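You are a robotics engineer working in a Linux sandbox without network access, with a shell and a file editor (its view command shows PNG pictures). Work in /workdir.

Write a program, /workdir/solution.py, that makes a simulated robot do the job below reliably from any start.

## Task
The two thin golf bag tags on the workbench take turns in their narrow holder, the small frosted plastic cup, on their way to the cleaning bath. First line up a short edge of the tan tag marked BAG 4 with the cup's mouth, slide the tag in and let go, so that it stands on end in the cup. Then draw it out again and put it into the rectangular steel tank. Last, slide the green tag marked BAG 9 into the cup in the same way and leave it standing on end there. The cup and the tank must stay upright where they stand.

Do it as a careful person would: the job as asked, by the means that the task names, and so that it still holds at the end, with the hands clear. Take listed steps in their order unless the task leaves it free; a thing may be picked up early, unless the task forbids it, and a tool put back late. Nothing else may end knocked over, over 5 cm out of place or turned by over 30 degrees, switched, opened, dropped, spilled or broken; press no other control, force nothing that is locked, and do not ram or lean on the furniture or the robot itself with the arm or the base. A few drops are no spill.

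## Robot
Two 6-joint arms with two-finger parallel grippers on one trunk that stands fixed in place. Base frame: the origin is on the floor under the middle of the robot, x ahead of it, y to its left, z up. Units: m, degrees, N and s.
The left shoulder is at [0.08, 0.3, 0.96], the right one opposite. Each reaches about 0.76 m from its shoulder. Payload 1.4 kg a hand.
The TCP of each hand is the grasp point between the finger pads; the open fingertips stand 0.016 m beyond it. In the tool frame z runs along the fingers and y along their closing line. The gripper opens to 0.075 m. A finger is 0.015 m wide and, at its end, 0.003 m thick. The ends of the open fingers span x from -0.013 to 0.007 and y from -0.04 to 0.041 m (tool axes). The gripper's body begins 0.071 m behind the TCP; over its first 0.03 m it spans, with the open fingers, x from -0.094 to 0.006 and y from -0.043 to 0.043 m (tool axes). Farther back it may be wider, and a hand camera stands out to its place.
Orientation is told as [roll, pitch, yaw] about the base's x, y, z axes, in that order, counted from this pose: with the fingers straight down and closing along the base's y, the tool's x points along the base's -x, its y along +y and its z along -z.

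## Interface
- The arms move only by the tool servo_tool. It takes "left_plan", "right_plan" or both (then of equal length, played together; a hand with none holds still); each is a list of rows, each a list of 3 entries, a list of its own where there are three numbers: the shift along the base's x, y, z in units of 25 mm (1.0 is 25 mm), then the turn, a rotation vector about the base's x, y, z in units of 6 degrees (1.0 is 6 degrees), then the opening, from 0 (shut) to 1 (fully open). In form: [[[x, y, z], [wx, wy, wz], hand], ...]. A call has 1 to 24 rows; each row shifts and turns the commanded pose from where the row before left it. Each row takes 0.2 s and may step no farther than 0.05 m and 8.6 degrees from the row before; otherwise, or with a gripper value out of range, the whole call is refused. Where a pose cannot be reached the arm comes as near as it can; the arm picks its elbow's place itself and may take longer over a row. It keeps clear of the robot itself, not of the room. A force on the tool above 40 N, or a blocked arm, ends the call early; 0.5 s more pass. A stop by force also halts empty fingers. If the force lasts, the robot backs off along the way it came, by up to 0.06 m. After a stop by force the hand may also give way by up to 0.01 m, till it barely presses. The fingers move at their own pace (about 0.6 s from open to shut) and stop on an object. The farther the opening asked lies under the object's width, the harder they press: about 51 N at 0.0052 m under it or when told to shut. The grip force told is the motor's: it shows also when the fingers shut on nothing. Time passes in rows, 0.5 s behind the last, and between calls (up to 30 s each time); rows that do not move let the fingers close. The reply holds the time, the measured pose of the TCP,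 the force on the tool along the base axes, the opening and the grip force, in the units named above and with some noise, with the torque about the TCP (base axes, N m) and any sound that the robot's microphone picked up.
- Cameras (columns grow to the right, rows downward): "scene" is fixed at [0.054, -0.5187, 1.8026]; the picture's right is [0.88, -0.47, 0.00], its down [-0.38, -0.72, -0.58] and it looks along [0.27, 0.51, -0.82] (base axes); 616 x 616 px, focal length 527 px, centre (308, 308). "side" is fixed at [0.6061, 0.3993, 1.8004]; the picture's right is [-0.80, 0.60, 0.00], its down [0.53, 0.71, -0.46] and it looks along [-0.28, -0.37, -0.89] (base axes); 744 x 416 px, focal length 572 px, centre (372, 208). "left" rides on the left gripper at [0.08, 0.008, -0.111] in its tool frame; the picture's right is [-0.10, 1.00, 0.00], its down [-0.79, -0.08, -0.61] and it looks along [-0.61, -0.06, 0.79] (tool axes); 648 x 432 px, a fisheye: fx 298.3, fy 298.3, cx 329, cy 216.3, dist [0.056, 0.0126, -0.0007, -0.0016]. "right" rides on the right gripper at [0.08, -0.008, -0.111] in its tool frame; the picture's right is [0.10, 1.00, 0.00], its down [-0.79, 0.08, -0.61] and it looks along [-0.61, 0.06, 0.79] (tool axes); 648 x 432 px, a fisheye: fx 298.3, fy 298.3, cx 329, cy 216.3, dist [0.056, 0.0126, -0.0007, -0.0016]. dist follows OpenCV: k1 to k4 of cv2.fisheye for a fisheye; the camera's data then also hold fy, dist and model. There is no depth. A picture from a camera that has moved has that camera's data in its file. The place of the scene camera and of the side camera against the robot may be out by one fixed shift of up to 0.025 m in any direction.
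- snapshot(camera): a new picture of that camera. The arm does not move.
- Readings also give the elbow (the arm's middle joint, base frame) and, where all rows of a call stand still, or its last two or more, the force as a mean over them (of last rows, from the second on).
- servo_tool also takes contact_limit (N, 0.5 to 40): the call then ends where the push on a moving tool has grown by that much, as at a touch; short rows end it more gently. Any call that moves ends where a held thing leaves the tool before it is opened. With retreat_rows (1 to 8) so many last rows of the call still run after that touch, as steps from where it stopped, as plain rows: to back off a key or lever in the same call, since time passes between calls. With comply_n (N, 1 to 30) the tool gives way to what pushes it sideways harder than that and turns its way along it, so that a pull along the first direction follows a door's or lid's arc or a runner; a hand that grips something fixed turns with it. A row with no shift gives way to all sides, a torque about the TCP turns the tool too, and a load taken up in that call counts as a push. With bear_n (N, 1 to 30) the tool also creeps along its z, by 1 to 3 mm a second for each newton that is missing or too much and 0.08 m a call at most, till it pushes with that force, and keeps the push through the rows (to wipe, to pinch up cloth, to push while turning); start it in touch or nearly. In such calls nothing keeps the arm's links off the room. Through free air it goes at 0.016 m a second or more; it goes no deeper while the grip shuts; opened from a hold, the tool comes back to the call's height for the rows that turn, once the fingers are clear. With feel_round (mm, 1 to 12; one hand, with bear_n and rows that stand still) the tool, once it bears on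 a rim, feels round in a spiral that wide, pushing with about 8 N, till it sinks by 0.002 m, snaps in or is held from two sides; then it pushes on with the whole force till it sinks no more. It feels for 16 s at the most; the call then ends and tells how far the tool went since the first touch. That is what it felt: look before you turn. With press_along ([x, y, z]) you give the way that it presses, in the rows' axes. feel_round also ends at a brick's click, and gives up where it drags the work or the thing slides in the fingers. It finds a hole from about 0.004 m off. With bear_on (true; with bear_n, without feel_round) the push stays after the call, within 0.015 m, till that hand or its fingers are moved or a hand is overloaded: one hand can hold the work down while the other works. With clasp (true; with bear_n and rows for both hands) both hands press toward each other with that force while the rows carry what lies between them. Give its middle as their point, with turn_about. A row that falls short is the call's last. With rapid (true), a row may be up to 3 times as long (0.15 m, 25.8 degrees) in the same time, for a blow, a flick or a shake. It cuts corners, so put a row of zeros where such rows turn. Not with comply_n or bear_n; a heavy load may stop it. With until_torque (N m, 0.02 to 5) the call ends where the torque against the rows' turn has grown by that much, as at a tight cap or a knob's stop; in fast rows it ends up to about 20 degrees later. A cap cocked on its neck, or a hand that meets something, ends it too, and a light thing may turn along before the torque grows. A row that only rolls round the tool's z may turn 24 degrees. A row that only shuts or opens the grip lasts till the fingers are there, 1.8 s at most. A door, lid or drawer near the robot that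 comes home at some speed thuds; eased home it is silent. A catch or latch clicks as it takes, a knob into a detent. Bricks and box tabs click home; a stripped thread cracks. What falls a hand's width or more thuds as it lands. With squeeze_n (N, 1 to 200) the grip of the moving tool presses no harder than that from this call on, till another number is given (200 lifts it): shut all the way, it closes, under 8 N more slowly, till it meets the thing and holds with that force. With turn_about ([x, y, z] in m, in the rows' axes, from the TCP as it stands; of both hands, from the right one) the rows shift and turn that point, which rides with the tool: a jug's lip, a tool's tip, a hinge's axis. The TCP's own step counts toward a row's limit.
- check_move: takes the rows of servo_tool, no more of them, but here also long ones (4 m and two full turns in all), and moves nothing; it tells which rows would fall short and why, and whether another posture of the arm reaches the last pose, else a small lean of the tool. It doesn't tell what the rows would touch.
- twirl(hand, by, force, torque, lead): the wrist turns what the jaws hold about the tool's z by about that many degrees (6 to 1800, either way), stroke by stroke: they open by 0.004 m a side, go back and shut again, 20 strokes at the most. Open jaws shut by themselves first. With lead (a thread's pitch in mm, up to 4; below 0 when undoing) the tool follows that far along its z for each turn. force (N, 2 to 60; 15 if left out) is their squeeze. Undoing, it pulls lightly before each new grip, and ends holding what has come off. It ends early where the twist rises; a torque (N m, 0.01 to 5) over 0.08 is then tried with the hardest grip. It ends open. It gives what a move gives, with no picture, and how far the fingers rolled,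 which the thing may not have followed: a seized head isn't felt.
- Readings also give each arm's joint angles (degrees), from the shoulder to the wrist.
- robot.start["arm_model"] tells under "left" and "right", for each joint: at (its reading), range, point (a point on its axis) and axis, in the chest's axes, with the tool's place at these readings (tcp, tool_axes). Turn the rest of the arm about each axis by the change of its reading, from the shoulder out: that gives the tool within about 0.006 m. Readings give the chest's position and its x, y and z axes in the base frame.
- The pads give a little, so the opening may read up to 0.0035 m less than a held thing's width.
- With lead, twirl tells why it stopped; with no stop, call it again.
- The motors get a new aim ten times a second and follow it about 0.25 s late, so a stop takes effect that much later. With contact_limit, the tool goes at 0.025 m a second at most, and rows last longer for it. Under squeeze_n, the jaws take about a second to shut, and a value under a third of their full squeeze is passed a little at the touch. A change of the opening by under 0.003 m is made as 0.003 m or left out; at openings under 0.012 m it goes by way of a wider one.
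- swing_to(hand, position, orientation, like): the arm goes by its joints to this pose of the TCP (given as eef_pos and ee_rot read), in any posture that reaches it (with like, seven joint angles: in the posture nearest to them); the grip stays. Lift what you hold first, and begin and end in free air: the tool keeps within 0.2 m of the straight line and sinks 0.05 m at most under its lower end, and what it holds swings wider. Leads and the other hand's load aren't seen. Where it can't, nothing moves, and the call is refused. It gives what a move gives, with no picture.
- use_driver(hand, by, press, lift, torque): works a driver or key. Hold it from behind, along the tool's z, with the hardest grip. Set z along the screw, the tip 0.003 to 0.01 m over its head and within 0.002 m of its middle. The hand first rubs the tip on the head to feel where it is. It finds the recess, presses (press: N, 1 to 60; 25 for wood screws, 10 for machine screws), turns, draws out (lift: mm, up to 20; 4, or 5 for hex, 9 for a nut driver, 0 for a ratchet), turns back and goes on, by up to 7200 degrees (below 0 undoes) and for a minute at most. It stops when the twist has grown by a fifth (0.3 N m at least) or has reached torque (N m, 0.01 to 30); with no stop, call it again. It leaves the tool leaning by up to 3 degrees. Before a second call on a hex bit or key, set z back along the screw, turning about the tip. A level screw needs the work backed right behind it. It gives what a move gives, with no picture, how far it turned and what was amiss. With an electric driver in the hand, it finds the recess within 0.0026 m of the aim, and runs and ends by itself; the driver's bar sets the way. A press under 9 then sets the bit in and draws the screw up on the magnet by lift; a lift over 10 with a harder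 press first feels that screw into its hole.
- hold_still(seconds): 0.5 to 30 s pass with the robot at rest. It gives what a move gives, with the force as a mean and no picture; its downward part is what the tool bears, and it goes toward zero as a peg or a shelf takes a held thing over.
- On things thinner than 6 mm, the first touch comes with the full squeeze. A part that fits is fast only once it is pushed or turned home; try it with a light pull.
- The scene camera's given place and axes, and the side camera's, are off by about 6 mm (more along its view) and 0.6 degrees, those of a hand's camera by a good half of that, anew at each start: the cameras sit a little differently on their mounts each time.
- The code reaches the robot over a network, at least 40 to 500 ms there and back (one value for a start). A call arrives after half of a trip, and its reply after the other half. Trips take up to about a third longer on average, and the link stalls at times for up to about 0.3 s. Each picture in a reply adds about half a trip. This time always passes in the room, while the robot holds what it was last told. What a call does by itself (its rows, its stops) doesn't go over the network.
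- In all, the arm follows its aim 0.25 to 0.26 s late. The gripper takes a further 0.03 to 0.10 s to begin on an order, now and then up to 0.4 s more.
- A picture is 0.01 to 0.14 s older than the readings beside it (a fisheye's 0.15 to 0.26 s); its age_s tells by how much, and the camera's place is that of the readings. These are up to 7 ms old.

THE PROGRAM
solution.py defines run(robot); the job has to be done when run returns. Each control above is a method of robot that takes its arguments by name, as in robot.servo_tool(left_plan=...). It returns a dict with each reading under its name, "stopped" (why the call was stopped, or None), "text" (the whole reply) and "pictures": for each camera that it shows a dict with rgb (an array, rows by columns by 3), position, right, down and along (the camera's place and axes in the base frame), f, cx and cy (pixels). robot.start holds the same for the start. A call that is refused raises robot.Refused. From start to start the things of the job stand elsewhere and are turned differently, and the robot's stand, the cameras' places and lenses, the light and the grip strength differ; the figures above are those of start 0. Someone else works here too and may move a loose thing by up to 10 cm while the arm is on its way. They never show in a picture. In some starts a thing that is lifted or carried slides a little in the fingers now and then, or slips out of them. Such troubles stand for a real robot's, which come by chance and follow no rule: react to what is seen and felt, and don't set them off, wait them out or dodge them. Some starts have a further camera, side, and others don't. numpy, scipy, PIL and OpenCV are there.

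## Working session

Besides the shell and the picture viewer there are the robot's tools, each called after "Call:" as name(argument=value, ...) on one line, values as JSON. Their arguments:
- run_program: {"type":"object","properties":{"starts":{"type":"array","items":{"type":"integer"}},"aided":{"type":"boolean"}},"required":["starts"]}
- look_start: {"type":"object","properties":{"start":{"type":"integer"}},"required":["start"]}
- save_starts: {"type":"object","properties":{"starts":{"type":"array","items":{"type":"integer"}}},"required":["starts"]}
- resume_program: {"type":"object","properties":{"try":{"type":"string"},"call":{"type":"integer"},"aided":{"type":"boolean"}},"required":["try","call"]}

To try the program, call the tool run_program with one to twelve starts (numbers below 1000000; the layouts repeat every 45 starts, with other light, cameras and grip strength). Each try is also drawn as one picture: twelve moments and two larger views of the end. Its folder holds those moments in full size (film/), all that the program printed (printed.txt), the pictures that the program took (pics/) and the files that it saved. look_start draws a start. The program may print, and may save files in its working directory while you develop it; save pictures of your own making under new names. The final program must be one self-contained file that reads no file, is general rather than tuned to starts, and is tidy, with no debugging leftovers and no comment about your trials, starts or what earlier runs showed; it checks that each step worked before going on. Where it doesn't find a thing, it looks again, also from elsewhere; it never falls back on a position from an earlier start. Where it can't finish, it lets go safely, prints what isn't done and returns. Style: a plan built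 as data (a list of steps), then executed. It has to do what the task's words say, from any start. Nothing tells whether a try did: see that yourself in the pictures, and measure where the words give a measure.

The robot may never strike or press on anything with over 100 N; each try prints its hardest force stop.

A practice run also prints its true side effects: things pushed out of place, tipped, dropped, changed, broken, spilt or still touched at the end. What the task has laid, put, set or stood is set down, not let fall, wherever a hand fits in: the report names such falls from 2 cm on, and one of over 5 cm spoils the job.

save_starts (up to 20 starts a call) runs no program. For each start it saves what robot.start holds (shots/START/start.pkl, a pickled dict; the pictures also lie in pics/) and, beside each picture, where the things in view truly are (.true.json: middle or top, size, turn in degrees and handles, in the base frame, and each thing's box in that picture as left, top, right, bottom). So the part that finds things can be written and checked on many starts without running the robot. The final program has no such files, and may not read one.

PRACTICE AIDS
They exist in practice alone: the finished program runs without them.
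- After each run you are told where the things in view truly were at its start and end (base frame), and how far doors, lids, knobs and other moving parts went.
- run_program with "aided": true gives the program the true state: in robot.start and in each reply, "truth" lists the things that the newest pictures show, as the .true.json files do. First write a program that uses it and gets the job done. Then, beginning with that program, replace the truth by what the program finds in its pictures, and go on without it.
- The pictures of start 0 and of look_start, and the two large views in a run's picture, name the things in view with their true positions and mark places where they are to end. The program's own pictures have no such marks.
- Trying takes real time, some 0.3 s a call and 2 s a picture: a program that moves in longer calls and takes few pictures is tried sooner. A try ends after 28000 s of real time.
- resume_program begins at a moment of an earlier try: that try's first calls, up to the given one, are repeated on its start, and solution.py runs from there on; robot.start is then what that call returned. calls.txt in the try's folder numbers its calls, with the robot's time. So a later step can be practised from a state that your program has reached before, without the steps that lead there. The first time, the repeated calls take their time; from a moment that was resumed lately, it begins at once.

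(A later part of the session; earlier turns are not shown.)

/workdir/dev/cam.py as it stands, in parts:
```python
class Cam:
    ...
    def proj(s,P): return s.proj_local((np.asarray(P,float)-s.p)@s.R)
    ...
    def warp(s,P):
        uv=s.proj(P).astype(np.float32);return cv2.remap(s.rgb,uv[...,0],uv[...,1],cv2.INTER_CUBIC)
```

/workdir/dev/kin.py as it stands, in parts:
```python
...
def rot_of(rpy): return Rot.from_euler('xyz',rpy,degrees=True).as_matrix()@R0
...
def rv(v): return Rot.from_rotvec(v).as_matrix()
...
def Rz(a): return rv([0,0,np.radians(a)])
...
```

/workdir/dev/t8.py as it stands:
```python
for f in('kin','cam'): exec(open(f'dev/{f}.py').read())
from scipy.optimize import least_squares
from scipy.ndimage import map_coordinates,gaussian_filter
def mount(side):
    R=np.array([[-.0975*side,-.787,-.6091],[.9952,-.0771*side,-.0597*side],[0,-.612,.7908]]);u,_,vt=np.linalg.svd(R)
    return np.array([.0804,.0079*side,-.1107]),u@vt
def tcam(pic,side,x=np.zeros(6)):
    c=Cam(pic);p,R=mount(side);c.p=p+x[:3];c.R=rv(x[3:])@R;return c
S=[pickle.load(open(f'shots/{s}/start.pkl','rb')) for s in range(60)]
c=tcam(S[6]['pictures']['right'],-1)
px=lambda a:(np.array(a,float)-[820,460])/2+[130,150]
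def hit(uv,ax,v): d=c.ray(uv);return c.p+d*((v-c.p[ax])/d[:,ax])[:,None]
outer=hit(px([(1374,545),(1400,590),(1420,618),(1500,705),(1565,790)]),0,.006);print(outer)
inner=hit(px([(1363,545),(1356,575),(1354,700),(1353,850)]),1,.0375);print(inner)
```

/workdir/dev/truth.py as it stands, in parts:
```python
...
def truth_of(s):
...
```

```bash
cd /workdir; cat >> dev/t8.py <<'E'
V=np.array([[-.048,.0375,-.042],[-.028,.0375,-.012],[-.007,.0375,.016],[.003,.0375,.016],[.003,.040,.016],[.006,.0415,-.008],[.006,.043,-.0175],[.006,.0523,-.0417],[.006,.058,-.058]])
NS=[6,8,3,1,6,3,6,5]
def samples(V,half):
    P=[];T=[]
    for a,b,n in zip(V[:-1],V[1:],NS):
        t=(np.arange(n)+.5)/n;P.append(a+t[:,None]*(b-a));T.append(np.tile(b-a,(n,1)))
    P=np.vstack(P)+[0,half-.0375,0];T=np.vstack(T);m=np.array([1,-1,1])
    return np.vstack([P,P*m]),np.vstack([T,-T*m])
def normals(c,P,T):
    uv=c.proj(P);t=c.proj(P+T*1e-3)-uv;n=np.c_[t[:,1],-t[:,0]];return uv,n/np.linalg.norm(n,axis=1)[:,None]
def search(img,uv,n,w):
    s=np.arange(-w-1,w+1.01,.25);q=uv[:,None]+s[None,:,None]*n[:,None]
    v=map_coordinates(img,[q[...,1],q[...,0]],order=1);g=np.maximum(v[:,8:]-v[:,:-8],0);ss=s[4:-4]
    k=g.argmax(1);wt=np.maximum(g-.5*g.max(1)[:,None],0)*(abs(ss[None]-ss[k][:,None])<2)+1e-9
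    return (wt*ss).sum(1)/wt.sum(1),g.max(1)
items=[]
for st in S:
    for a,side in(('left',1),('right',-1)):
        pic=st['pictures'][a];img=gaussian_filter(pic['rgb'][...,0].astype(float),.6);half=st[a+'_gripper_width']/2
        c=tcam(pic,side);P,T=samples(V,half);uv,n=normals(c,P,T)
        best=None
        for dx in np.arange(-6,6.1,1):
            g=np.array([[dx,dy,dz] for dy in np.arange(-6,6.1,1) for dz in np.arange(-6,6.1,1.5)])/1000
            u=c.proj(P[None]-g[:,None]);f=lambda q:map_coordinates(img,[q[...,1],q[...,0]],order=1)
            sc=np.clip(f(u+2*n)-f(u-2*n),-30,40).mean(1);k=sc.argmax()
            if best is None or sc[k]>best[0]:best=(sc[k],g[k])
        items.append(dict(pic=pic,side=side,img=img,half=half,x=np.r_[best[1],0,0,0],sc=best[0]))
print(np.round([i['sc'] for i in items]))
SG=np.array([.002]*3+[np.radians(.2)]*3);V0=V.copy()
for it in range(12):
    for i in items:
        P,T=samples(V,i['half']);c=tcam(i['pic'],i['side'],i['x']);uv,n=normals(c,P,T);d,g=search(i['img'],uv,n,4 if it<4 else 2)
        i['tg']=uv+d[:,None]*n;i['n']=n;i['w']=(g>25)*1.
    def res(i,V,x): return ((tcam(i['pic'],i['side'],x).proj(samples(V,i['half'])[0])-i['tg'])*i['n']).sum(1)*i['w']/.3
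    H=np.zeros((27,27));b=np.zeros(27);keepr=[]
    for i in items:
        r=res(i,V,i['x']);w=1/np.sqrt(1+r**2/4)
        A=np.array([(res(i,V+1e-5*e.reshape(9,3),i['x'])-r)/1e-5 for e in np.eye(27)]).T*w[:,None]
        B=np.array([(res(i,V,i['x']+1e-5*e)-r)/1e-5 for e in np.eye(6)]).T*w[:,None];r=r*w
        Hb=np.linalg.inv(B.T@B+np.diag(SG**-2));gb=B.T@r+i['x']/SG**2
        H+=A.T@A-A.T@B@Hb@B.T@A;b+=A.T@r-A.T@B@Hb@gb;keepr.append((A,B,Hb,gb));i['rms']=np.sqrt((r**2).sum()/max(1,i['w'].sum()))*.3
    H+=np.eye(27)/.002**2;b+=(V-V0).ravel()/.002**2;dV=-np.linalg.solve(H,b);V=V+dV.reshape(9,3)
    for i,(A,B,Hb,gb) in zip(items,keepr): i['x']=i['x']-Hb@(gb+B.T@A@dV)
X=np.array([i['x'] for i in items]);print((V*1000).round(1));print(X[0::2].mean(0),X[1::2].mean(0),X.std(0));print(np.round([i['rms'] for i in items],2))
i=items[13];im=cv2.resize(i['pic']['rgb'][:,:,::-1],None,fx=4,fy=4,interpolation=cv2.INTER_CUBIC)
for u in tcam(i['pic'],i['side'],i['x']).proj(samples(V,i['half'])[0]): cv2.circle(im,tuple(((u+.5)*4-.5).round().astype(int)),2,(0,0,255),-1)
cv2.imwrite('dev/v.png',im[650:1400,550:2100])
E
python3 dev/t8.py
```

```text
[[ 0.006   0.0379  0.0098]
 [ 0.006   0.0401 -0.008 ]
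 [ 0.006   0.0423 -0.0175]
 [ 0.006   0.0523 -0.0417]
 [ 0.006   0.0584 -0.0612]]
[[ 0.0015  0.0375  0.0166]
 [-0.0073  0.0375  0.0155]
 [-0.028   0.0375 -0.0102]
 [-0.0477  0.0375 -0.0421]]
[35. 29. 38. 22. 37. 26. 25. 36. 31. 27. 31. 21. 34. 28. 18. 21. 30. 32. 26. 37. 29. 34. 24. 38. 31. 32. 28. 36. 22. 31. 36. 36. 27. 23. 35. 20. 30. 32. 35. 19. 28. 30. 34. 19. 36. 23. 36. 20. 34.
 20. 33. 38. 27. 35. 32. 31. 35. 20. 31. 30. 37. 26. 34. 34. 33. 29. 13. 20. 38. 36. 36. 20. 37. 26. 38. 20. 34. 21. 34. 19. 30. 30. 28. 31. 36. 26. 33. 32. 35. 31. 33. 25. 36. 21. 36. 25. 26. 32.
 31. 33. 35. 22. 34. 28. 35. 21. 30. 33. 37. 38. 29. 33. 26. 20. 28. 32. 27. 31. 28. 30.]
[[-48.4  38.4 -41.6]
 [-14.5  36.1  -4. ]
 [ -1.9  36.   10.2]
 [  6.6  36.   10.3]
 [  8.4  36.6  11. ]
 [  9.1  38.5   9.4]
 [  8.8  43.2 -15.8]
 [  9.   57.2 -49.6]
 [ 11.4  56.6 -55.6]]
[-0.0003  0.0002 -0.0004 -0.0018 -0.0003 -0.0012] [-0.0004 -0.0001  0.0003 -0.0022  0.0001 -0.0008] [0.0026 0.0021 0.0032 0.0033 0.0031 0.003 ]
[0.16 0.16 0.19 0.17 0.17 0.18 0.14 0.17 0.19 0.19 0.21 0.17 0.21 0.19 0.24 0.2  0.17 0.18 0.16 0.17 0.14 0.15 0.22 0.13 0.16 0.23 0.13 0.18 0.18 0.2  0.16 0.16 0.15 0.17 0.16 0.16 0.16 0.17 0.18
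 0.15 0.13 0.2  0.17 0.17 0.2  0.2  0.18 0.19 0.17 0.17 0.16 0.16 0.15 0.17 0.17 0.15 0.18 0.14 0.19 0.18 0.16 0.17 0.18 0.17 0.17 0.16 0.27 0.21 0.15 0.17 0.19 0.2  0.15 0.21 0.16 0.23 0.14 0.14
 0.16 0.18 0.14 0.21 0.17 0.18 0.18 0.21 0.15 0.18 0.19 0.16 0.18 0.2  0.17 0.17 0.17 0.19 0.15 0.16 0.19 0.18 0.22 0.25 0.19 0.22 0.25 0.19 0.19 0.17 0.16 0.17 0.13 0.19 0.2  0.16 0.15 0.21 0.2
 0.16 0.15 0.17]
```

View /workdir/dev/v.png

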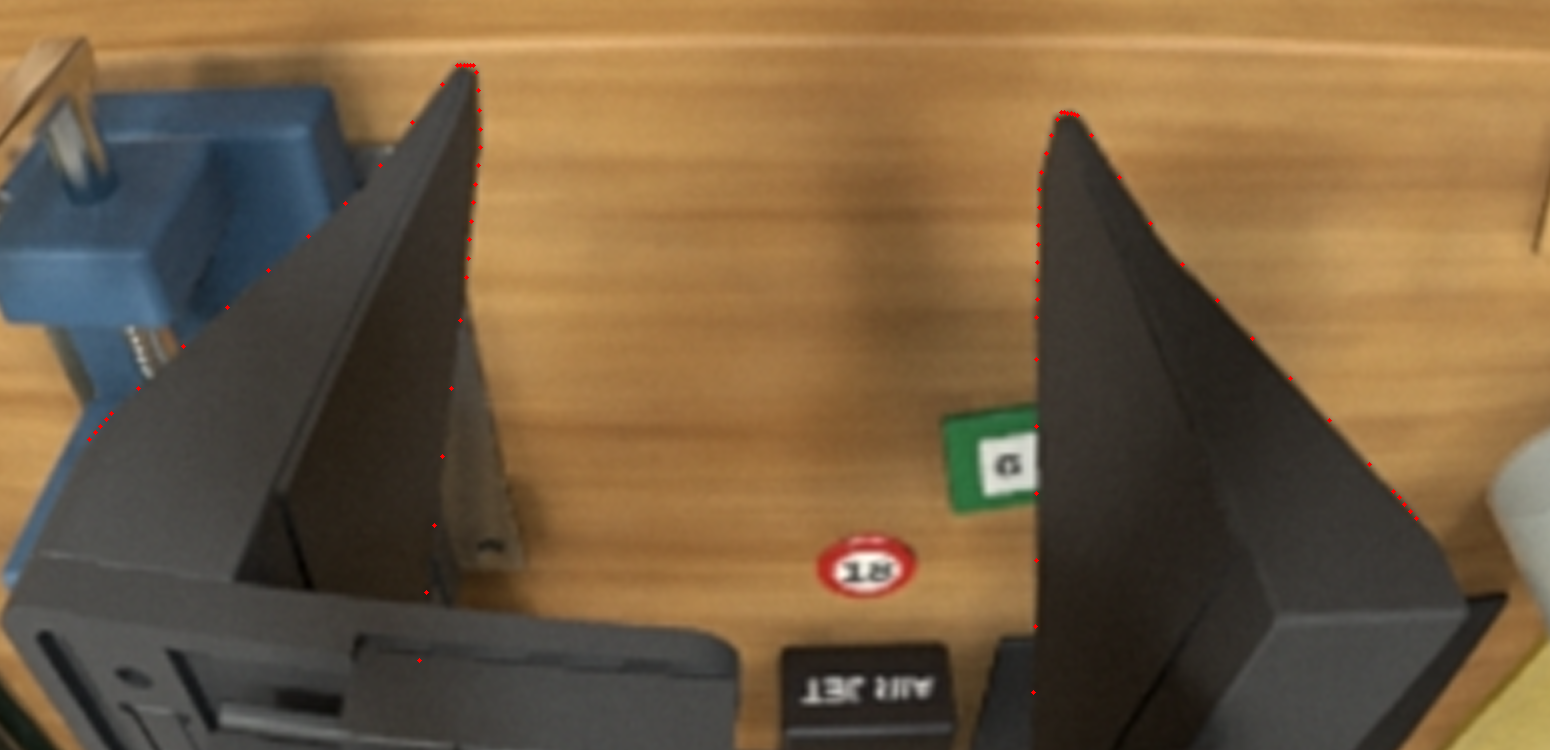

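```bash
cd /workdir; sed -i 's/^V=np.array(\[\[-.048.*/V=np.array([[-.036,.0375,-.026],[-.018,.0375,.001],[-.005,.0375,.0155],[.0036,.0375,.0155],[.0045,.0395,.0155],[.005,.0405,.008],[.006,.044,-.014],[.006,.0505,-.032],[.006,.058,-.05]])/; s/^NS=.*/NS=[5,5,3,1,2,6,4,4]/' dev/t8.py
python3 - <<'E'
s=open('/workdir/dev/t8.py').read()
s=s.replace("H+=np.eye(27)/.002**2;b+=(V-V0).ravel()/.002**2;","PS=np.full((9,3),.002);PS[1:4,1]=1e-6;PS[4:,0]=1e-6;PS[[0,1,5,6,7,8],2]=1e-6;PW=PS.ravel()**-2;H+=np.diag(PW);b+=(V-V0).ravel()*PW;")
open('/workdir/dev/t8.py','w').write(s)
E
python3 dev/t8.py | tail -14
```

```text
[[-40.9  38.8 -26. ]
 [-18.1  37.5   1. ]
 [ -5.9  37.5  14.4]
 [  3.5  37.5  14.5]
 [  4.5  40.   16.8]
 [  5.   41.4   8. ]
 [  6.   44.4 -14. ]
 [  6.   52.  -32. ]
 [  6.   59.6 -50. ]]
[-0.0012  0.0005 -0.0012 -0.0029 -0.0007 -0.0008] [-0.0013 -0.0001 -0.0002 -0.0007 -0.0005  0.    ] [0.0027 0.0022 0.0032 0.0032 0.0027 0.0025]
[0.1  0.13 0.09 0.09 0.09 0.17 0.1  0.18 0.11 0.1  0.13 0.11 0.14 0.14 0.15 0.17 0.13 0.13 0.13 0.12 0.1  0.14 0.17 0.1  0.18 0.17 0.11 0.14 0.14 0.21 0.1  0.1  0.12 0.14 0.14 0.11 0.1  0.14 0.12
 0.14 0.12 0.14 0.14 0.09 0.18 0.18 0.14 0.1  0.11 0.11 0.1  0.11 0.14 0.13 0.13 0.13 0.12 0.12 0.11 0.11 0.11 0.13 0.13 0.1  0.11 0.12 0.41 0.15 0.1  0.13 0.11 0.17 0.1  0.2  0.1  0.16 0.11 0.13
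 0.1  0.11 0.11 0.19 0.17 0.14 0.09 0.17 0.12 0.13 0.14 0.15 0.11 0.15 0.13 0.16 0.13 0.15 0.11 0.09 0.1  0.11 0.16 0.13 0.16 0.15 0.15 0.1  0.16 0.13 0.14 0.12 0.09 0.13 0.13 0.1  0.16 0.14 0.16
 0.11 0.12 0.11]
```

```bash
cd /workdir; cat > dev/t9.py <<'E'
__name__='x';exec(open('dev/t5.py').read())
for t,r in log:
    for a in('left','right'):
        if a in r['pictures'] and a=='right':
            c=Cam(r['pictures'][a]);R=rot_of(r[a+'_ee_rot']);p=np.array(r[a+'_eef_pos']);print(t,np.r_[(c.p-p)@R*1000,(R.T@c.R).ravel()])
# cup profile from a picture whose pose is fixed by the rim circle
c=Cam([r for t,r in log if 'left' in r['pictures']][0]['pictures']['left'])
img=c.rgb[...,2].astype(float)
rim=np.array([(167,470),(190,437),(260,400),(360,383),(440,398),(482,440),(460,480),(400,515),(300,534),(200,520)])/4+[330,0]-.375
flo=np.array([(142,135),(170,80),(260,52),(350,70),(385,115),(350,185),(260,217),(180,205)])/4+[330,0]-.375
def f(x):
    R=rv([x[3],x[4],0]);o=[]
    for uv,h,r in((rim,.09,.032),(flo,.004,x[5])):
        d=c.ray(uv)@R;p=(c.p-x[:3])@R;q=p+d*((h-p[2])/d[:,2])[:,None];o.append(np.hypot(q[:,0],q[:,1])-r)
    return np.concatenate(o)*1000
r=least_squares(f,[.449,.067,.88,0,0,.029]);print(r.x,np.degrees(r.x[3:5]),r.fun)
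x=r.x;R=rv([x[3],x[4],0]);v=x[:3]-c.p;v-=R[:,2]*(v@R[:,2]);D=np.linalg.norm(v);v/=D;s=np.cross(R[:,2],v)
A,Z=np.meshgrid(np.arange(-45,45,.1)/1000,np.arange(100,-10,-.1)/1000)
b=np.arcsin(.031/D);im=c.warp(x[:3]+A[...,None]*s*np.cos(b)-abs(A)[...,None]*v*np.sin(b)+Z[...,None]*R[:,2])[:,:,::-1].copy()
for k in(-33,-30,30,33): cv2.line(im,(450+10*k,0),(450+10*k,1100),(0,0,255),1)
cv2.imwrite('dev/v.png',im)
for z in(20,45,70): print(z,im[1000-z*10-30:1000-z*10+30,90:210:5,0].mean(0).round(),im[1000-z*10-30:1000-z*10+30,810:690:-5,0].mean(0).round())
E
python3 dev/t9.py
```

```text
a [  79.8467   -8.4769 -109.9972    0.0973   -0.787    -0.6093    0.9953    0.0764    0.0602   -0.0009   -0.6123    0.7907]
h [  79.7236   -7.2768 -110.9802    0.0976   -0.7874   -0.6087    0.9952    0.0764    0.0607   -0.0012   -0.6117    0.7911]
0.06 [  79.94     -7.1148 -110.829     0.0967   -0.7873   -0.609     0.9953    0.0758    0.0601   -0.0012   -0.6119    0.7909]
0.04 [  79.7907   -6.973  -110.683     0.0968   -0.7875   -0.6087    0.9953    0.0763    0.0596   -0.0005   -0.6116    0.7912]
0.03 [  79.6605   -6.9393 -110.8064    0.0971   -0.7877   -0.6084    0.9953    0.0766    0.0597   -0.0004   -0.6113    0.7914]
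0.024 [  79.7966   -6.9543 -110.9703    0.0973   -0.7877   -0.6084    0.9953    0.077     0.0595   -0.0001   -0.6113    0.7914]
0.018000000000000002 [  79.8778   -7.035  -110.9713    0.0967   -0.7875   -0.6086    0.9953    0.0764    0.0593   -0.0002   -0.6115    0.7912]
0.012000000000000004 [  79.5371   -7.1852 -110.5859    0.0975   -0.7873   -0.6088    0.9952    0.0762    0.0608   -0.0015   -0.6118    0.791 ]
0.006000000000000005 [  79.5014   -6.9245 -110.6155    0.0971   -0.788    -0.608     0.9953    0.0765    0.0597   -0.0006   -0.6109    0.7917]
6.938893903907228e-18 [  79.7254   -6.8089 -110.3724    0.0981   -0.7872   -0.6089    0.9952    0.077     0.0608   -0.001    -0.6119    0.7909]
shut [  79.91     -7.1534 -110.7518    0.0979   -0.7874   -0.6086    0.9952    0.0771    0.0604   -0.0006   -0.6116    0.7912]
lift [  79.857    -7.1105 -110.9691    0.0978   -0.7873   -0.6087    0.9952    0.0774    0.0599   -0.       -0.6117    0.7911]
up [  80.2238   -8.6817 -109.879     0.0971   -0.7869   -0.6094    0.9953    0.0763    0.0601   -0.0008   -0.6123    0.7906]
over [  80.4448   -8.5633 -110.0823    0.0965   -0.7866   -0.6098    0.9953    0.0773    0.0578    0.0016   -0.6126    0.7904]
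over [  80.3536   -8.2825 -110.2115    0.0964   -0.7866   -0.6098    0.9953    0.0771    0.0578    0.0016   -0.6126    0.7904]
[ 0.451   0.0649  0.8868 -0.0195 -0.0133  0.0284] [-1.1197 -0.7599] [-0.4391 -0.2122  0.0343  0.2909 -0.4239 -0.0501 -0.2793  0.384   0.0004 -0.3364 -0.6793  1.605  -0.3566 -0.6211 -0.0264  0.2935 -0.1215 -0.0936]
20 [ 67.  66.  66.  65.  64.  63.   0.  62.  61.  60.  66.  83.   0. 107. 114. 120. 126. 130. 132. 134. 134. 135. 136. 137.] [ 36.  36.  36.  37.  37.  37.   0.  38.  39.  38.  35.  34.   0.  70.  95. 100.  95.  93.  94.  94.  94.  95.  96.  98.]
45 [ 77.  76.  75.  74.  73.  72.   0.  70.  71.  78.  91. 101.   0. 118. 125. 131. 135. 138. 138. 138. 139. 140. 141. 141.] [ 43.  43.  44.  44.  45.  45.   0.  45.  45.  45.  53.  74.   0.  98.  96.  96.  96.  97.  98.  98.  99. 100. 102. 104.]
70 [ 79.  81.  81.  81.  81.  81.   0.  84.  89.  98. 109. 118.   0. 127. 135. 140. 140. 141. 141. 142. 143. 144. 145. 145.] [ 80.  79.  79.  80.  81.  81.   0.  86.  93. 101. 108. 110.   0. 104. 102. 102. 103. 104. 105. 106. 108. 109. 111. 112.]
```

View /workdir/dev/v.png

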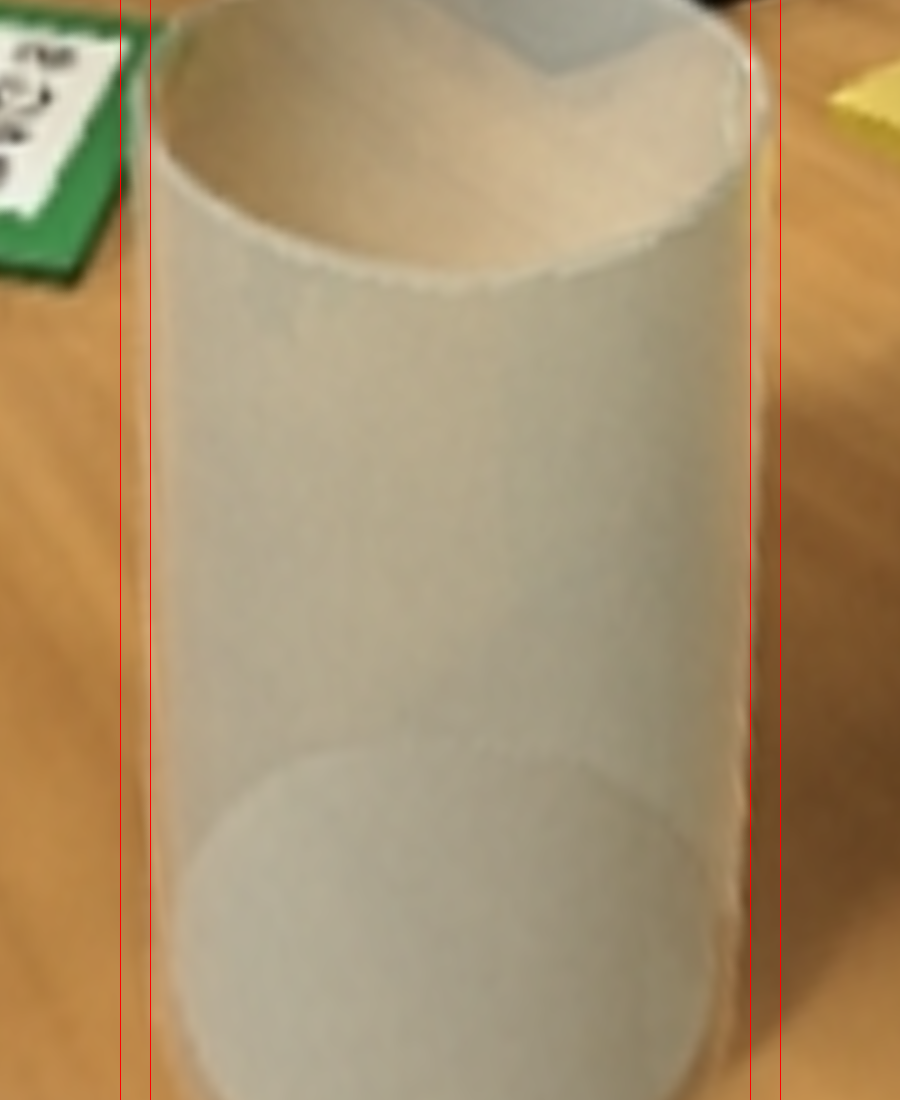

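```bash
cd /workdir; cat > dev/t10.py <<'E'
for f in('kin','cam','truth'): exec(open(f'dev/{f}.py').read())
from scipy.optimize import least_squares
def rr(a,b,r,n=6):
    o=[]
    for k,(sx,sy) in enumerate(((1,1),(-1,1),(-1,-1),(1,-1))):
        t=(k+np.linspace(0,1,n))*np.pi/2;o.append(np.c_[sx*(a-r)+r*np.cos(t),sy*(b-r)+r*np.sin(t)])
    return np.vstack(o)
out=[]
for s in (3,7,10):
    st,T=truth_of(s);c=Cam(st['pictures']['scene']);p,y=T['tank'];p=p*[1,1,0];R=Rz(y)
    u0=c.proj(p+[0,0,.93]);h=100;k=3.2
    im=cv2.resize(cv2.getRectSubPix(c.rgb[:,:,::-1].copy(),(2*h,2*h),tuple(u0)),None,fx=k,fy=k,interpolation=cv2.INTER_CUBIC)
    def dr(P,col,cl=True): cv2.polylines(im,[((c.proj(p+P@R.T)-u0+h)*k).round().astype(np.int32)],cl,col,1)
    Q=rr(.074,.054,.014)
    dr(np.c_[Q,np.full(len(Q),.955)],(0,0,255));dr(np.c_[Q,np.full(len(Q),.88)],(0,255,0))
    for sx in(1,-1): dr(np.array([[sx*.074,-.025,.955],[sx*.074,-.025,.978],[sx*.074,.025,.978],[sx*.074,.025,.955]]),(255,0,0),False)
    out.append(im)
cv2.imwrite('dev/v.png',np.hstack(out))
E
python3 dev/t10.py
```

```text
(no output)
```

View /workdir/dev/v.png

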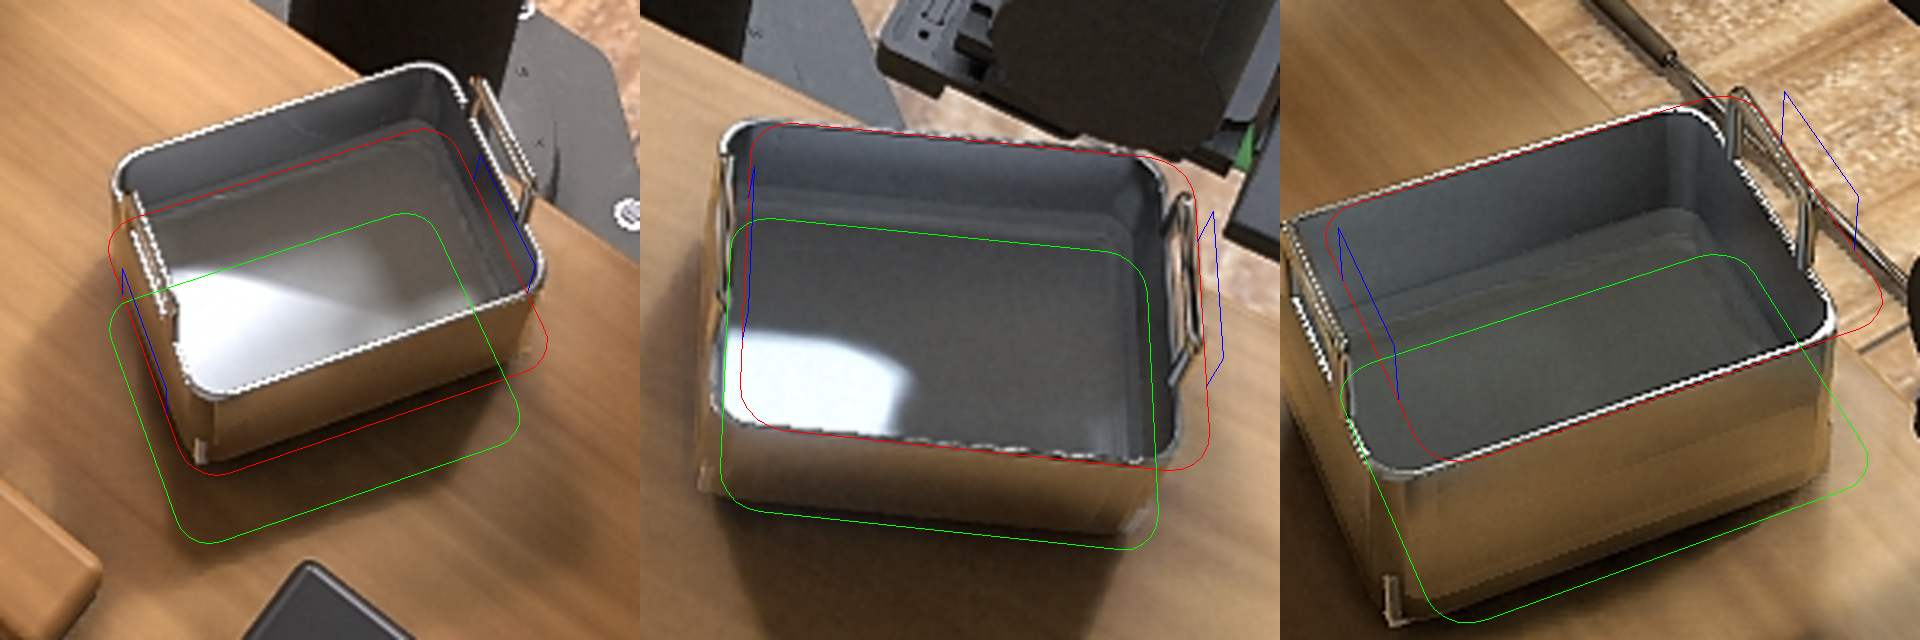

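```bash
mkdir -p /workdir/src; cd /workdir/src; cat > 1_geometry.py <<'E'
"""Stand two bag tags in turn in a narrow cup; the first goes on into the steel tank.

A tag is pinched by its long edges at one end with the hand leaning back, so
that a quarter turn of the wrist hangs it over the cup. It is drawn out again by
its faces. Every close move is made relative to what the hand's camera sees,
since the joint readings are off by millimetres and degrees.

Units are metres and degrees. A pose is a pair (position, rotation matrix).
"""
import itertools

import cv2
import numpy as np
from scipy.ndimage import gaussian_filter, map_coordinates
from scipy.spatial.transform import Rotation

# ---------------------------------------------------------------- the things

BENCH = 0.88
TAG_LENGTH, TAG_WIDTH, TAG_THICK = 0.084, 0.05, 0.005
LABEL_LENGTH, LABEL_WIDTH = 0.06, 0.028
CUP_HEIGHT, CUP_RIM, CUP_FOOT, CUP_WALL = 0.09, 0.0315, 0.0295, 0.002
TANK_LENGTH, TANK_WIDTH, TANK_HEIGHT, TANK_HANDLES = 0.148, 0.108, 0.075, 0.1
FLOOR = 0.004  # thickness of the bottom of the cup and of the tank

# ---------------------------------------------------------------- geometry

X, Y, Z = np.eye(3)
HAND_DOWN = np.diag([-1.0, 1.0, -1.0])


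def turn(axis, degrees):
    return Rotation.from_rotvec(np.multiply.outer(degrees, axis), degrees=True).as_matrix()


def rotvec(rot):
    return Rotation.from_matrix(rot).as_rotvec(degrees=True)


def norm(v):
    return np.linalg.norm(v, axis=-1)


def unit(v):
    return v / np.maximum(norm(v), 1e-12)[..., None]


def heading(degrees):
    a = np.radians(degrees)
    return np.stack([np.cos(a), np.sin(a), 0 * a], -1)


def azimuth(v):
    return np.degrees(np.arctan2(v[..., 1], v[..., 0]))


def angle_between(a, b):
    return np.degrees(np.arctan2(norm(np.cross(a, b)), np.sum(a * b, -1)))


def align(a, b):
    """The smallest rotation that takes direction a to direction b."""
    return turn(unit(np.cross(a, b)), angle_between(a, b))


def orthonormal(matrix):
    u, _, vt = np.linalg.svd(np.asarray(matrix, float))
    return u @ vt


def hand_rotation(towards, tilt):
    """Fingers tilted from straight down towards an azimuth, the camera behind them."""
    return turn(Z, towards) @ turn(Y, -tilt) @ HAND_DOWN


def compose(a, b):
    return a[0] + a[1] @ b[0], a[1] @ b[1]


def invert(pose):
    return -pose[1].T @ pose[0], pose[1].T


def place(pose, points):
    return pose[0] + np.asarray(points) @ pose[1].T


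def shifted(pose, by):
    return pose[0] + by, pose[1]


def grid(*axes):
    return np.stack(np.meshgrid(*axes, indexing="ij"), -1).reshape(-1, len(axes))


def span(reach, step):
    n = int(round(reach / step))
    return np.arange(-n, n + 1) * step


# ---------------------------------------------------------------- kinematics

SIDES = {"left": 1, "right": -1}
UPPER_ARM, FOREARM, WRIST_LINK, SHOULDER_OUT, ELBOW_ZERO = 0.264, 0.2522, 0.0741, 0.02, 13.8
WRIST_IN_TOOL = np.array([-0.044, 0.0, -0.1662])
JOINT_LOW = np.array([-140.0, -88.0, 2.0, -88.0, -88.0, -118.0])
JOINT_HIGH = np.array([140.0, 118.0, 175.0, 88.0, 88.0, 118.0])
STRAIGHTEST_ELBOW = 26.0


def arm_base(hand):
    return np.array([0.06, 0.3 * SIDES[hand], 0.96])


def joints_for(hand, pose):
    """Inverse kinematics with the elbow up; the arm is left straight if it falls short."""
    position, rot = pose
    wrist = position + rot @ WRIST_IN_TOOL - arm_base(hand)
    swing = azimuth(wrist)
    out, across = heading(swing), heading(swing + 90)
    fingers = rot[:, 2]
    pitch = np.arctan2(fingers @ out, -fingers[2])
    reach = wrist @ out - SHOULDER_OUT - WRIST_LINK * np.sin(pitch)
    rise = wrist[2] + WRIST_LINK * np.cos(pitch)
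    length = np.clip(np.hypot(reach, rise), 0.05, UPPER_ARM + FOREARM - 1e-9)
    at_shoulder = np.arccos((UPPER_ARM**2 + length**2 - FOREARM**2) / (2 * UPPER_ARM * length))
    at_elbow = np.arccos((UPPER_ARM**2 + FOREARM**2 - length**2) / (2 * UPPER_ARM * FOREARM))
    shoulder = np.degrees(np.arctan2(reach, rise) - at_shoulder)
    elbow = 180 - np.degrees(at_elbow) + ELBOW_ZERO
    hinge = out * np.cos(pitch) + Z * np.sin(pitch)
    return np.array([swing, shoulder, elbow, 180 - np.degrees(pitch) - shoulder - elbow,
                     np.degrees(np.arcsin(np.clip(fingers @ across, -1, 1))),
                     np.degrees(np.arctan2(-rot[:, 1] @ hinge, -rot[:, 0] @ hinge))])


def slack(joints):
    """Degrees left to the nearest joint limit or to the stretched arm."""
    return min((joints - JOINT_LOW).min(), (JOINT_HIGH - joints).min(), joints[2] - STRAIGHTEST_ELBOW)


def forward(hand, joints):
    """Tool positions, tool rotations and points along the arm for rows of joint angles."""
    swing, shoulder, elbow, bend, yaw, roll = np.atleast_2d(joints).T
    out = heading(swing)

    def link(length, from_up):
        a = np.radians(from_up)[:, None]
        return length * (out * np.sin(a) + Z * np.cos(a))

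    at_elbow = arm_base(hand) + SHOULDER_OUT * out + link(UPPER_ARM, shoulder)
    at_bend = at_elbow + link(FOREARM, shoulder + elbow - ELBOW_ZERO)
    down = shoulder + elbow + bend
    wrist = at_bend + link(WRIST_LINK, down)
    rot = turn(Z, swing) @ turn(Y, down - 180) @ turn(X, yaw) @ HAND_DOWN @ turn(Z, -roll)
    links = [at_elbow, (at_elbow + at_bend) / 2, at_bend, wrist, wrist + link(0.04, down - 90)]
    return wrist - rot @ WRIST_IN_TOOL, rot, np.stack(links, 1)

E
cat > ../dev/t11.py <<'E'
exec(open('src/1_geometry.py').read())
rng=np.random.default_rng(0)
import pickle
st=pickle.load(open('shots/0/start.pkl','rb'))
for k in range(6):
    q=np.array([rng.uniform(-60,60),rng.uniform(0,60),rng.uniform(30,120),rng.uniform(-30,80),rng.uniform(-60,60),rng.uniform(-110,110)])
    p,R,l=forward('right',q);print(np.round(joints_for('right',(p[0],R[0]))-q,3))
for a in SIDES:
    pose=(np.array(st[a+'_eef_pos']),Rotation.from_euler('xyz',st[a+'_ee_rot'],degrees=True).as_matrix()@HAND_DOWN);q=joints_for(a,pose);print(q.round(1),st[a+'_joint angles'],forward(a,q)[2][0].round(3),st[a+'_elbow'])
E
cd ..; python3 dev/t11.py
```

```text
[ 0. -0. -0.  0. -0.  0.]
[ 0.  0.  0. -0.  0.  0.]
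[ 0. -0.  0.  0. -0.  0.]
[ 0. -0. -0.  0.  0.  0.]
[-0.  0. -0.  0. -0.  0.]
[ 0. -0.  0. -0.  0.  0.]
[ 0.3  4.8 87.5 87.7 -0.3 -0.4] [-0.3, 4.8, 0.0, 87.5, 87.8, 89.7, -0.3] [[0.102 0.3   1.223]
 [0.226 0.301 1.248]
 [0.349 0.301 1.273]
 [0.349 0.301 1.199]
 [0.389 0.301 1.199]] [0.1019, 0.3001, 1.2232]
[-36.2   1.5  90.9  88.   -0.3  35.6] [-36.3, 1.5, 0.0, 90.9, 88.0, 90.3, -35.7] [[ 0.082 -0.316  1.224]
 [ 0.182 -0.389  1.249]
 [ 0.281 -0.462  1.274]
 [ 0.281 -0.462  1.2  ]
 [ 0.313 -0.486  1.199]] [0.082, -0.3161, 1.224]
```

```bash
cd /workdir/src; cat > 2_vision.py <<'E'

# ---------------------------------------------------------------- cameras

class View:
    """A picture, its lens, the camera's pose and the pixels that show the room."""

    def __init__(self, picture, pose=None):
        self.picture = picture
        axes = np.array([picture["right"], picture["down"], picture["along"]]).T
        self.pose = pose or (np.array(picture["position"], float), orthonormal(axes))
        self.focal, self.centre = picture["f"], np.array([picture["cx"], picture["cy"]])
        self.dist = picture.get("dist")
        rgb = gaussian_filter(np.asarray(picture["rgb"], np.float32), (0.6, 0.6, 0))
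        self.red, self.green, self.blue = np.moveaxis(rgb, -1, 0).copy()
        self.veil = self.blue - 0.5 * self.red  # high on frosted plastic, low on wood
        self.grey = 100 * np.minimum(np.log((self.blue + 8) / (self.red + 8)), 0)
        self.clear = np.zeros(self.red.shape, np.uint8)
        self.clear[2:-2, 2:-2] = 1

    def project(self, points):
        return self.project_local((points - self.pose[0]) @ self.pose[1])

    def project_local(self, local):
        if self.dist is None:
            return self.centre + self.focal * local[..., :2] / np.maximum(local[..., 2:], 1e-3)
        radius = np.maximum(np.hypot(local[..., 0], local[..., 1]), 1e-9)
        angle = np.arctan2(radius, local[..., 2])
        bent = angle * np.polyval([*self.dist[::-1], 1.0], np.minimum(angle, 1.6) ** 2)
        return self.centre + (self.focal * bent / radius)[..., None] * local[..., :2]

    def sees(self, pixels):
        height, width = self.clear.shape
        column = np.clip(np.rint(pixels[..., 0]), 0, width - 1).astype(int)
        row = np.clip(np.rint(pixels[..., 1]), 0, height - 1).astype(int)
        return self.clear[row, column] > 0

    def cover(self, points, border=3):
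        """Mark what lies behind the hull of these points as hidden."""
        hull = cv2.convexHull(np.rint(self.project(points)).astype(np.int32))
        cv2.fillConvexPoly(self.clear, hull, 0)
        cv2.polylines(self.clear, [hull], True, 0, 2 * border)

    def pixel_size(self, point):
        return norm(point - self.pose[0]) / self.focal


def sample(image, pixels):
    return map_coordinates(image, [pixels[..., 1], pixels[..., 0]], order=1, mode="nearest")


def contrast(view, image, inner, outer, cap):
    """How much brighter the inner points are than the outer ones, from -1 to 1; 0 if unseen."""
    a, b = view.project(inner), view.project(outer)
    return np.clip((sample(image, a) - sample(image, b)) / cap, -1, 1) * (view.sees(a) & view.sees(b))


# ---------------------------------------------------------------- outlines

class Outline:
    """Points on a thing's edges, with the edges' directions and their darker sides.

    Points marked as ridge lie on a thin bright line instead of on a step.
    """

    def __init__(self, points, along, outward, ridge=False):
        self.points, self.along, self.outward = points, along, outward
        self.ridge = np.broadcast_to(ridge, len(points))

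    def __add__(self, other):
        return Outline(*(np.concatenate([getattr(self, name), getattr(other, name)])
                         for name in ("points", "along", "outward", "ridge")))


def segment(start, end, outward, count):
    share = (np.arange(count)[:, None] + 0.5) / count
    start, end = np.array(start, float), np.array(end, float)
    return Outline(start + share * (end - start), np.tile(unit(end - start), (count, 1)),
                   np.tile(outward, (count, 1)))


def rectangle(length, width, z, corner, counts):
    a, b = length / 2, width / 2
    sides = [segment((corner - a, s * b, z), (a - corner, s * b, z), s * Y, counts[0]) for s in (1, -1)]
    sides += [segment((s * a, corner - b, z), (s * a, b - corner, z), s * X, counts[1]) for s in (1, -1)]
    return sum(sides[1:], sides[0])


def arc(radius, z, angles, ridge=False):
    return Outline(radius * heading(angles) + z * Z, heading(angles + 90), heading(angles), ridge)


LABEL = rectangle(LABEL_LENGTH, LABEL_WIDTH, TAG_THICK / 2, 0.002, (16, 12))
TANK_MOUTH = rectangle(TANK_LENGTH, TANK_WIDTH, TANK_HEIGHT, 0.012, (20, 14))


def cup_silhouette(eye):
    """The cup's two flanks and the near side of its foot, seen from a point in its own frame."""
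    facing = azimuth(eye)
    radius = CUP_FOOT + (CUP_RIM - CUP_FOOT) * eye[2] / CUP_HEIGHT
    graze = np.degrees(np.arccos(min(radius / max(norm(eye[:2]), 1e-6), 0.9)))
    outline = arc(CUP_FOOT - 0.0005, 0.002, facing + np.linspace(-0.8, 0.8, 12) * graze)
    for side in (heading(facing + graze), heading(facing - graze)):
        outline += segment(CUP_FOOT * side + 0.004 * Z, CUP_RIM * side + (CUP_HEIGHT - 0.004) * Z, side, 12)
    return outline


def cup_outline(eye):
    return arc(CUP_RIM, CUP_HEIGHT, azimuth(eye) + np.arange(0, 360, 5.0), True) + cup_silhouette(eye)


def edge_normals(view, pose, outline):
    points = place(pose, outline.points)
    pixels = view.project(points)
    along = view.project(points + 1e-4 * outline.along @ pose[1].T) - pixels
    outward = view.project(points + 1e-4 * outline.outward @ pose[1].T) - pixels
    normals = unit(np.stack([along[:, 1], -along[:, 0]], -1))
    return pixels, normals * np.where(np.sum(normals * outward, -1) < 0, -1, 1)[:, None]


def nearest_edges(image, pixels, normals, ridge, width, half):
    """Offset along each normal to the strongest edge or ridge within a width, and its strength."""
    offsets = span(width, 0.25)

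    def profile(by):
        return sample(image, pixels[:, None] + (offsets + by)[None, :, None] * normals[:, None])

    middle = profile(0)
    line = middle - 0.75 * np.maximum(profile(-half), profile(half)) - 0.25 * np.minimum(profile(-half), profile(half))
    response = np.maximum(np.where(ridge[:, None], 2 * line, profile(-1) - profile(1)), 0)
    strength = response.max(1)
    near_peak = abs(offsets - offsets[response.argmax(1)][:, None]) < 2
    weights = np.maximum(response - 0.5 * strength[:, None], 0) * near_peak + 1e-9
    return weights @ offsets / weights.sum(1), strength


def fit(view, image, shape, pose, spread, widths=(4, 2.5, 1.5), weakest=8.0, noise=0.35):
    """Move a pose till the shape lies on the picture's edges.

    spread tells how far off the given pose may be (three shifts, three turns).
    Returns the pose, and for each point whether it is in sight and whether it matches.
    """
    start, state, scale = pose, np.zeros(6), np.array(spread, float)

    def posed(x):
        return start[0] + (x * scale)[:3], Rotation.from_rotvec((x * scale)[3:], degrees=True).as_matrix() @ start[1]

    half = max(1.5, CUP_WALL / view.pixel_size(pose[0] + CUP_HEIGHT * Z))
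    for width in widths:
        pose = posed(state)
        outline = shape(place(invert(pose), view.pose[0])) if callable(shape) else shape
        pixels, normals = edge_normals(view, pose, outline)
        offsets, strength = nearest_edges(image, pixels, normals, outline.ridge, width, half)
        seen = view.sees(pixels + 2 * normals) & view.sees(pixels - 2 * normals)
        trust = seen * np.clip(strength / weakest - 0.5, 0, 1)
        targets = pixels + offsets[:, None] * normals

        def misses(x):
            return np.sum((view.project(place(posed(x), outline.points)) - targets) * normals, -1)

        for tolerance in np.geomspace(width, 1.5 * noise, 4):
            miss = misses(state)
            slopes = np.stack([(misses(state + 1e-3 * e) - miss) / 1e-3 for e in np.eye(6)], 1)
            weights = trust / (1 + (miss / tolerance) ** 2) ** 2 / noise**2
            state = state - np.linalg.solve(slopes.T @ (slopes * weights[:, None]) + np.eye(6),
                                            slopes.T @ (weights * miss) + state)
    return posed(state), seen, seen & (strength > weakest) & (abs(misses(state)) < 3 * noise)


# ---------------------------------------------------------------- the hand's camera

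FINGER_EDGE = np.array([[-39.7, 1.3, -25.3], [-16.9, 0, 1.7], [-4.7, 0, 15.1], [4.7, 0, 15.2], [5.7, 2.5, 17.5],
                        [6.2, 3.9, 8.7], [7.2, 6.9, -13.3], [7.2, 14.5, -31.3], [7.2, 22.1, -49.3]]) / 1000
FINGERTIP = 0.016 * Z


def drawn_mount(hand):
    """Pose of the hand's camera in the tool frame, as designed."""
    s = SIDES[hand]
    axes = [[-0.0975 * s, -0.787, -0.6091], [0.9952, -0.0771 * s, -0.0597 * s], [0, -0.612, 0.7908]]
    return np.array([0.0804, 0.0079 * s, -0.1107]), orthonormal(axes)


def finger_edge(side, opening):
    return (FINGER_EDGE + opening / 2 * Y) * [1, side, 1]


def finger_outline(eye, opening):
    pieces = []
    for side in (1, -1):
        edge = finger_edge(side, opening)
        for a, b, count in zip(edge, edge[1:], (5, 5, 3, 1, 2, 6, 4, 4)):
            pieces.append(segment(a, b, unit(side * np.cross(a - eye, b - a)), count))
    return sum(pieces[1:], pieces[0])


def measure_mount(hand, picture, opening):
    """The camera's true pose on the hand, from the fingers' outline, and the share that matched."""
    view = View(picture, drawn_mount(hand))
    outline = finger_outline(view.pose[0], opening)
    shifts = grid(span(0.008, 0.001), span(0.007, 0.001), span(0.009, 0.0015))
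    points = outline.points + shifts[:, None]
    score = contrast(view, -view.red, points - 0.001 * outline.outward, points + 0.001 * outline.outward, 40)
    best = shifts[np.argmax(score.mean(1))]
    pose, _, matched = fit(view, -view.red, outline, (best, np.eye(3)), [0.003] * 3 + [0.2] * 3, (3, 2, 1.5), 20)
    return compose(invert(pose), view.pose), matched.mean()

E
cat > ../dev/t12.py <<'E'
for f in('1_geometry','2_vision'): exec(open(f'src/{f}.py').read())
import pickle,time
np.set_printoptions(precision=2,suppress=True,linewidth=200)
D=[];t=time.time()
for s in range(60):
    st=pickle.load(open(f'shots/{s}/start.pkl','rb'))
    for a in SIDES:
        m,q=measure_mount(a,st['pictures'][a],st[a+'_gripper_width']);D.append(np.r_[(m[0]-drawn_mount(a)[0])*1000,q])
D=np.array(D);print(time.time()-t,D.mean(0),D.std(0),np.sort(D[:,3]))
log=pickle.load(open('runs/005_start1/log.pkl','rb'))
for t,r in log:
    for a in SIDES:
        if a in r['pictures']:
            m,q=measure_mount(a,r['pictures'][a],r[a+'_gripper_width']);print(t,a,(m[0]-drawn_mount(a)[0])*1000,rotvec(m[1]@drawn_mount(a)[1].T),round(q,2))
E
cd ..; python3 dev/t12.py
```

```text
15.924848318099976 [-0.09  2.77 -0.06  0.07] [5.52 5.34 7.2  0.04] [0.02 0.02 0.02 0.02 0.02 0.02 0.03 0.03 0.03 0.03 0.03 0.03 0.03 0.03 0.03 0.03 0.03 0.03 0.03 0.03 0.03 0.03 0.03 0.03 0.03 0.03 0.03 0.03 0.03 0.03 0.03 0.03 0.05 0.05 0.05 0.05 0.05 0.05 0.05
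 0.05 0.05 0.05 0.05 0.05 0.05 0.05 0.05 0.05 0.05 0.05 0.05 0.05 0.05 0.05 0.05 0.05 0.07 0.07 0.07 0.07 0.07 0.07 0.07 0.07 0.07 0.07 0.07 0.07 0.07 0.07 0.07 0.07 0.07 0.08 0.08 0.08 0.08 0.08
 0.08 0.08 0.08 0.08 0.08 0.08 0.08 0.08 0.08 0.08 0.1  0.1  0.1  0.1  0.1  0.1  0.1  0.1  0.1  0.1  0.1  0.1  0.1  0.12 0.12 0.12 0.12 0.12 0.12 0.12 0.13 0.13 0.13 0.13 0.15 0.15 0.15 0.15 0.17
 0.17 0.17 0.18]
a right [-8.46 -2.96  3.28] [ 0.01  0.01 -0.  ] 0.08
h right [ 4.46 -4.78  5.68] [ 0.01 -0.   -0.01] 0.08
0.06 right [ 7.28 -6.05  9.45] [ 0.01  0.01 -0.02] 0.1
0.04 right [ 5.03 -7.46  7.3 ] [-0.01  0.    0.  ] 0.05
0.03 right [ 2.57 -7.87 -4.3 ] [-0.02  0.    0.01] 0.05
0.024 right [ 2.46 -5.04 -7.26] [-0.01  0.    0.01] 0.05
0.018000000000000002 right [-1.96 -4.68  1.26] [ 0.01 -0.01 -0.  ] 0.05
0.012000000000000004 right [ 9.31 -7.32  3.  ] [-0.02  0.02  0.01] 0.08
0.006000000000000005 right [ 8.06 -6.3   3.26] [-0.01  0.    0.01] 0.03
6.938893903907228e-18 right [ 7.77 -8.38  0.68] [-0.02  0.    0.01] 0.03
shut right [ 3.38 -7.41  8.01] [ 0.01  0.   -0.  ] 0.05
lift right [ 2.57 -5.51  8.42] [-0.  0. -0.] 0.12
up right [ 1.7  -3.37 -0.71] [-0.01 -0.01  0.03] 0.07
up left [-3.38  6.87  8.17] [-0.04 -0.01  0.03] 0.18
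over right [-1.85 -7.24  5.98] [0. 0. 0.] 0.05
over left [-5.23  4.17  3.2 ] [-0.01 -0.    0.01] 0.12
over right [ 0.82 -8.11  0.14] [ 0.01 -0.   -0.  ] 0.08
```

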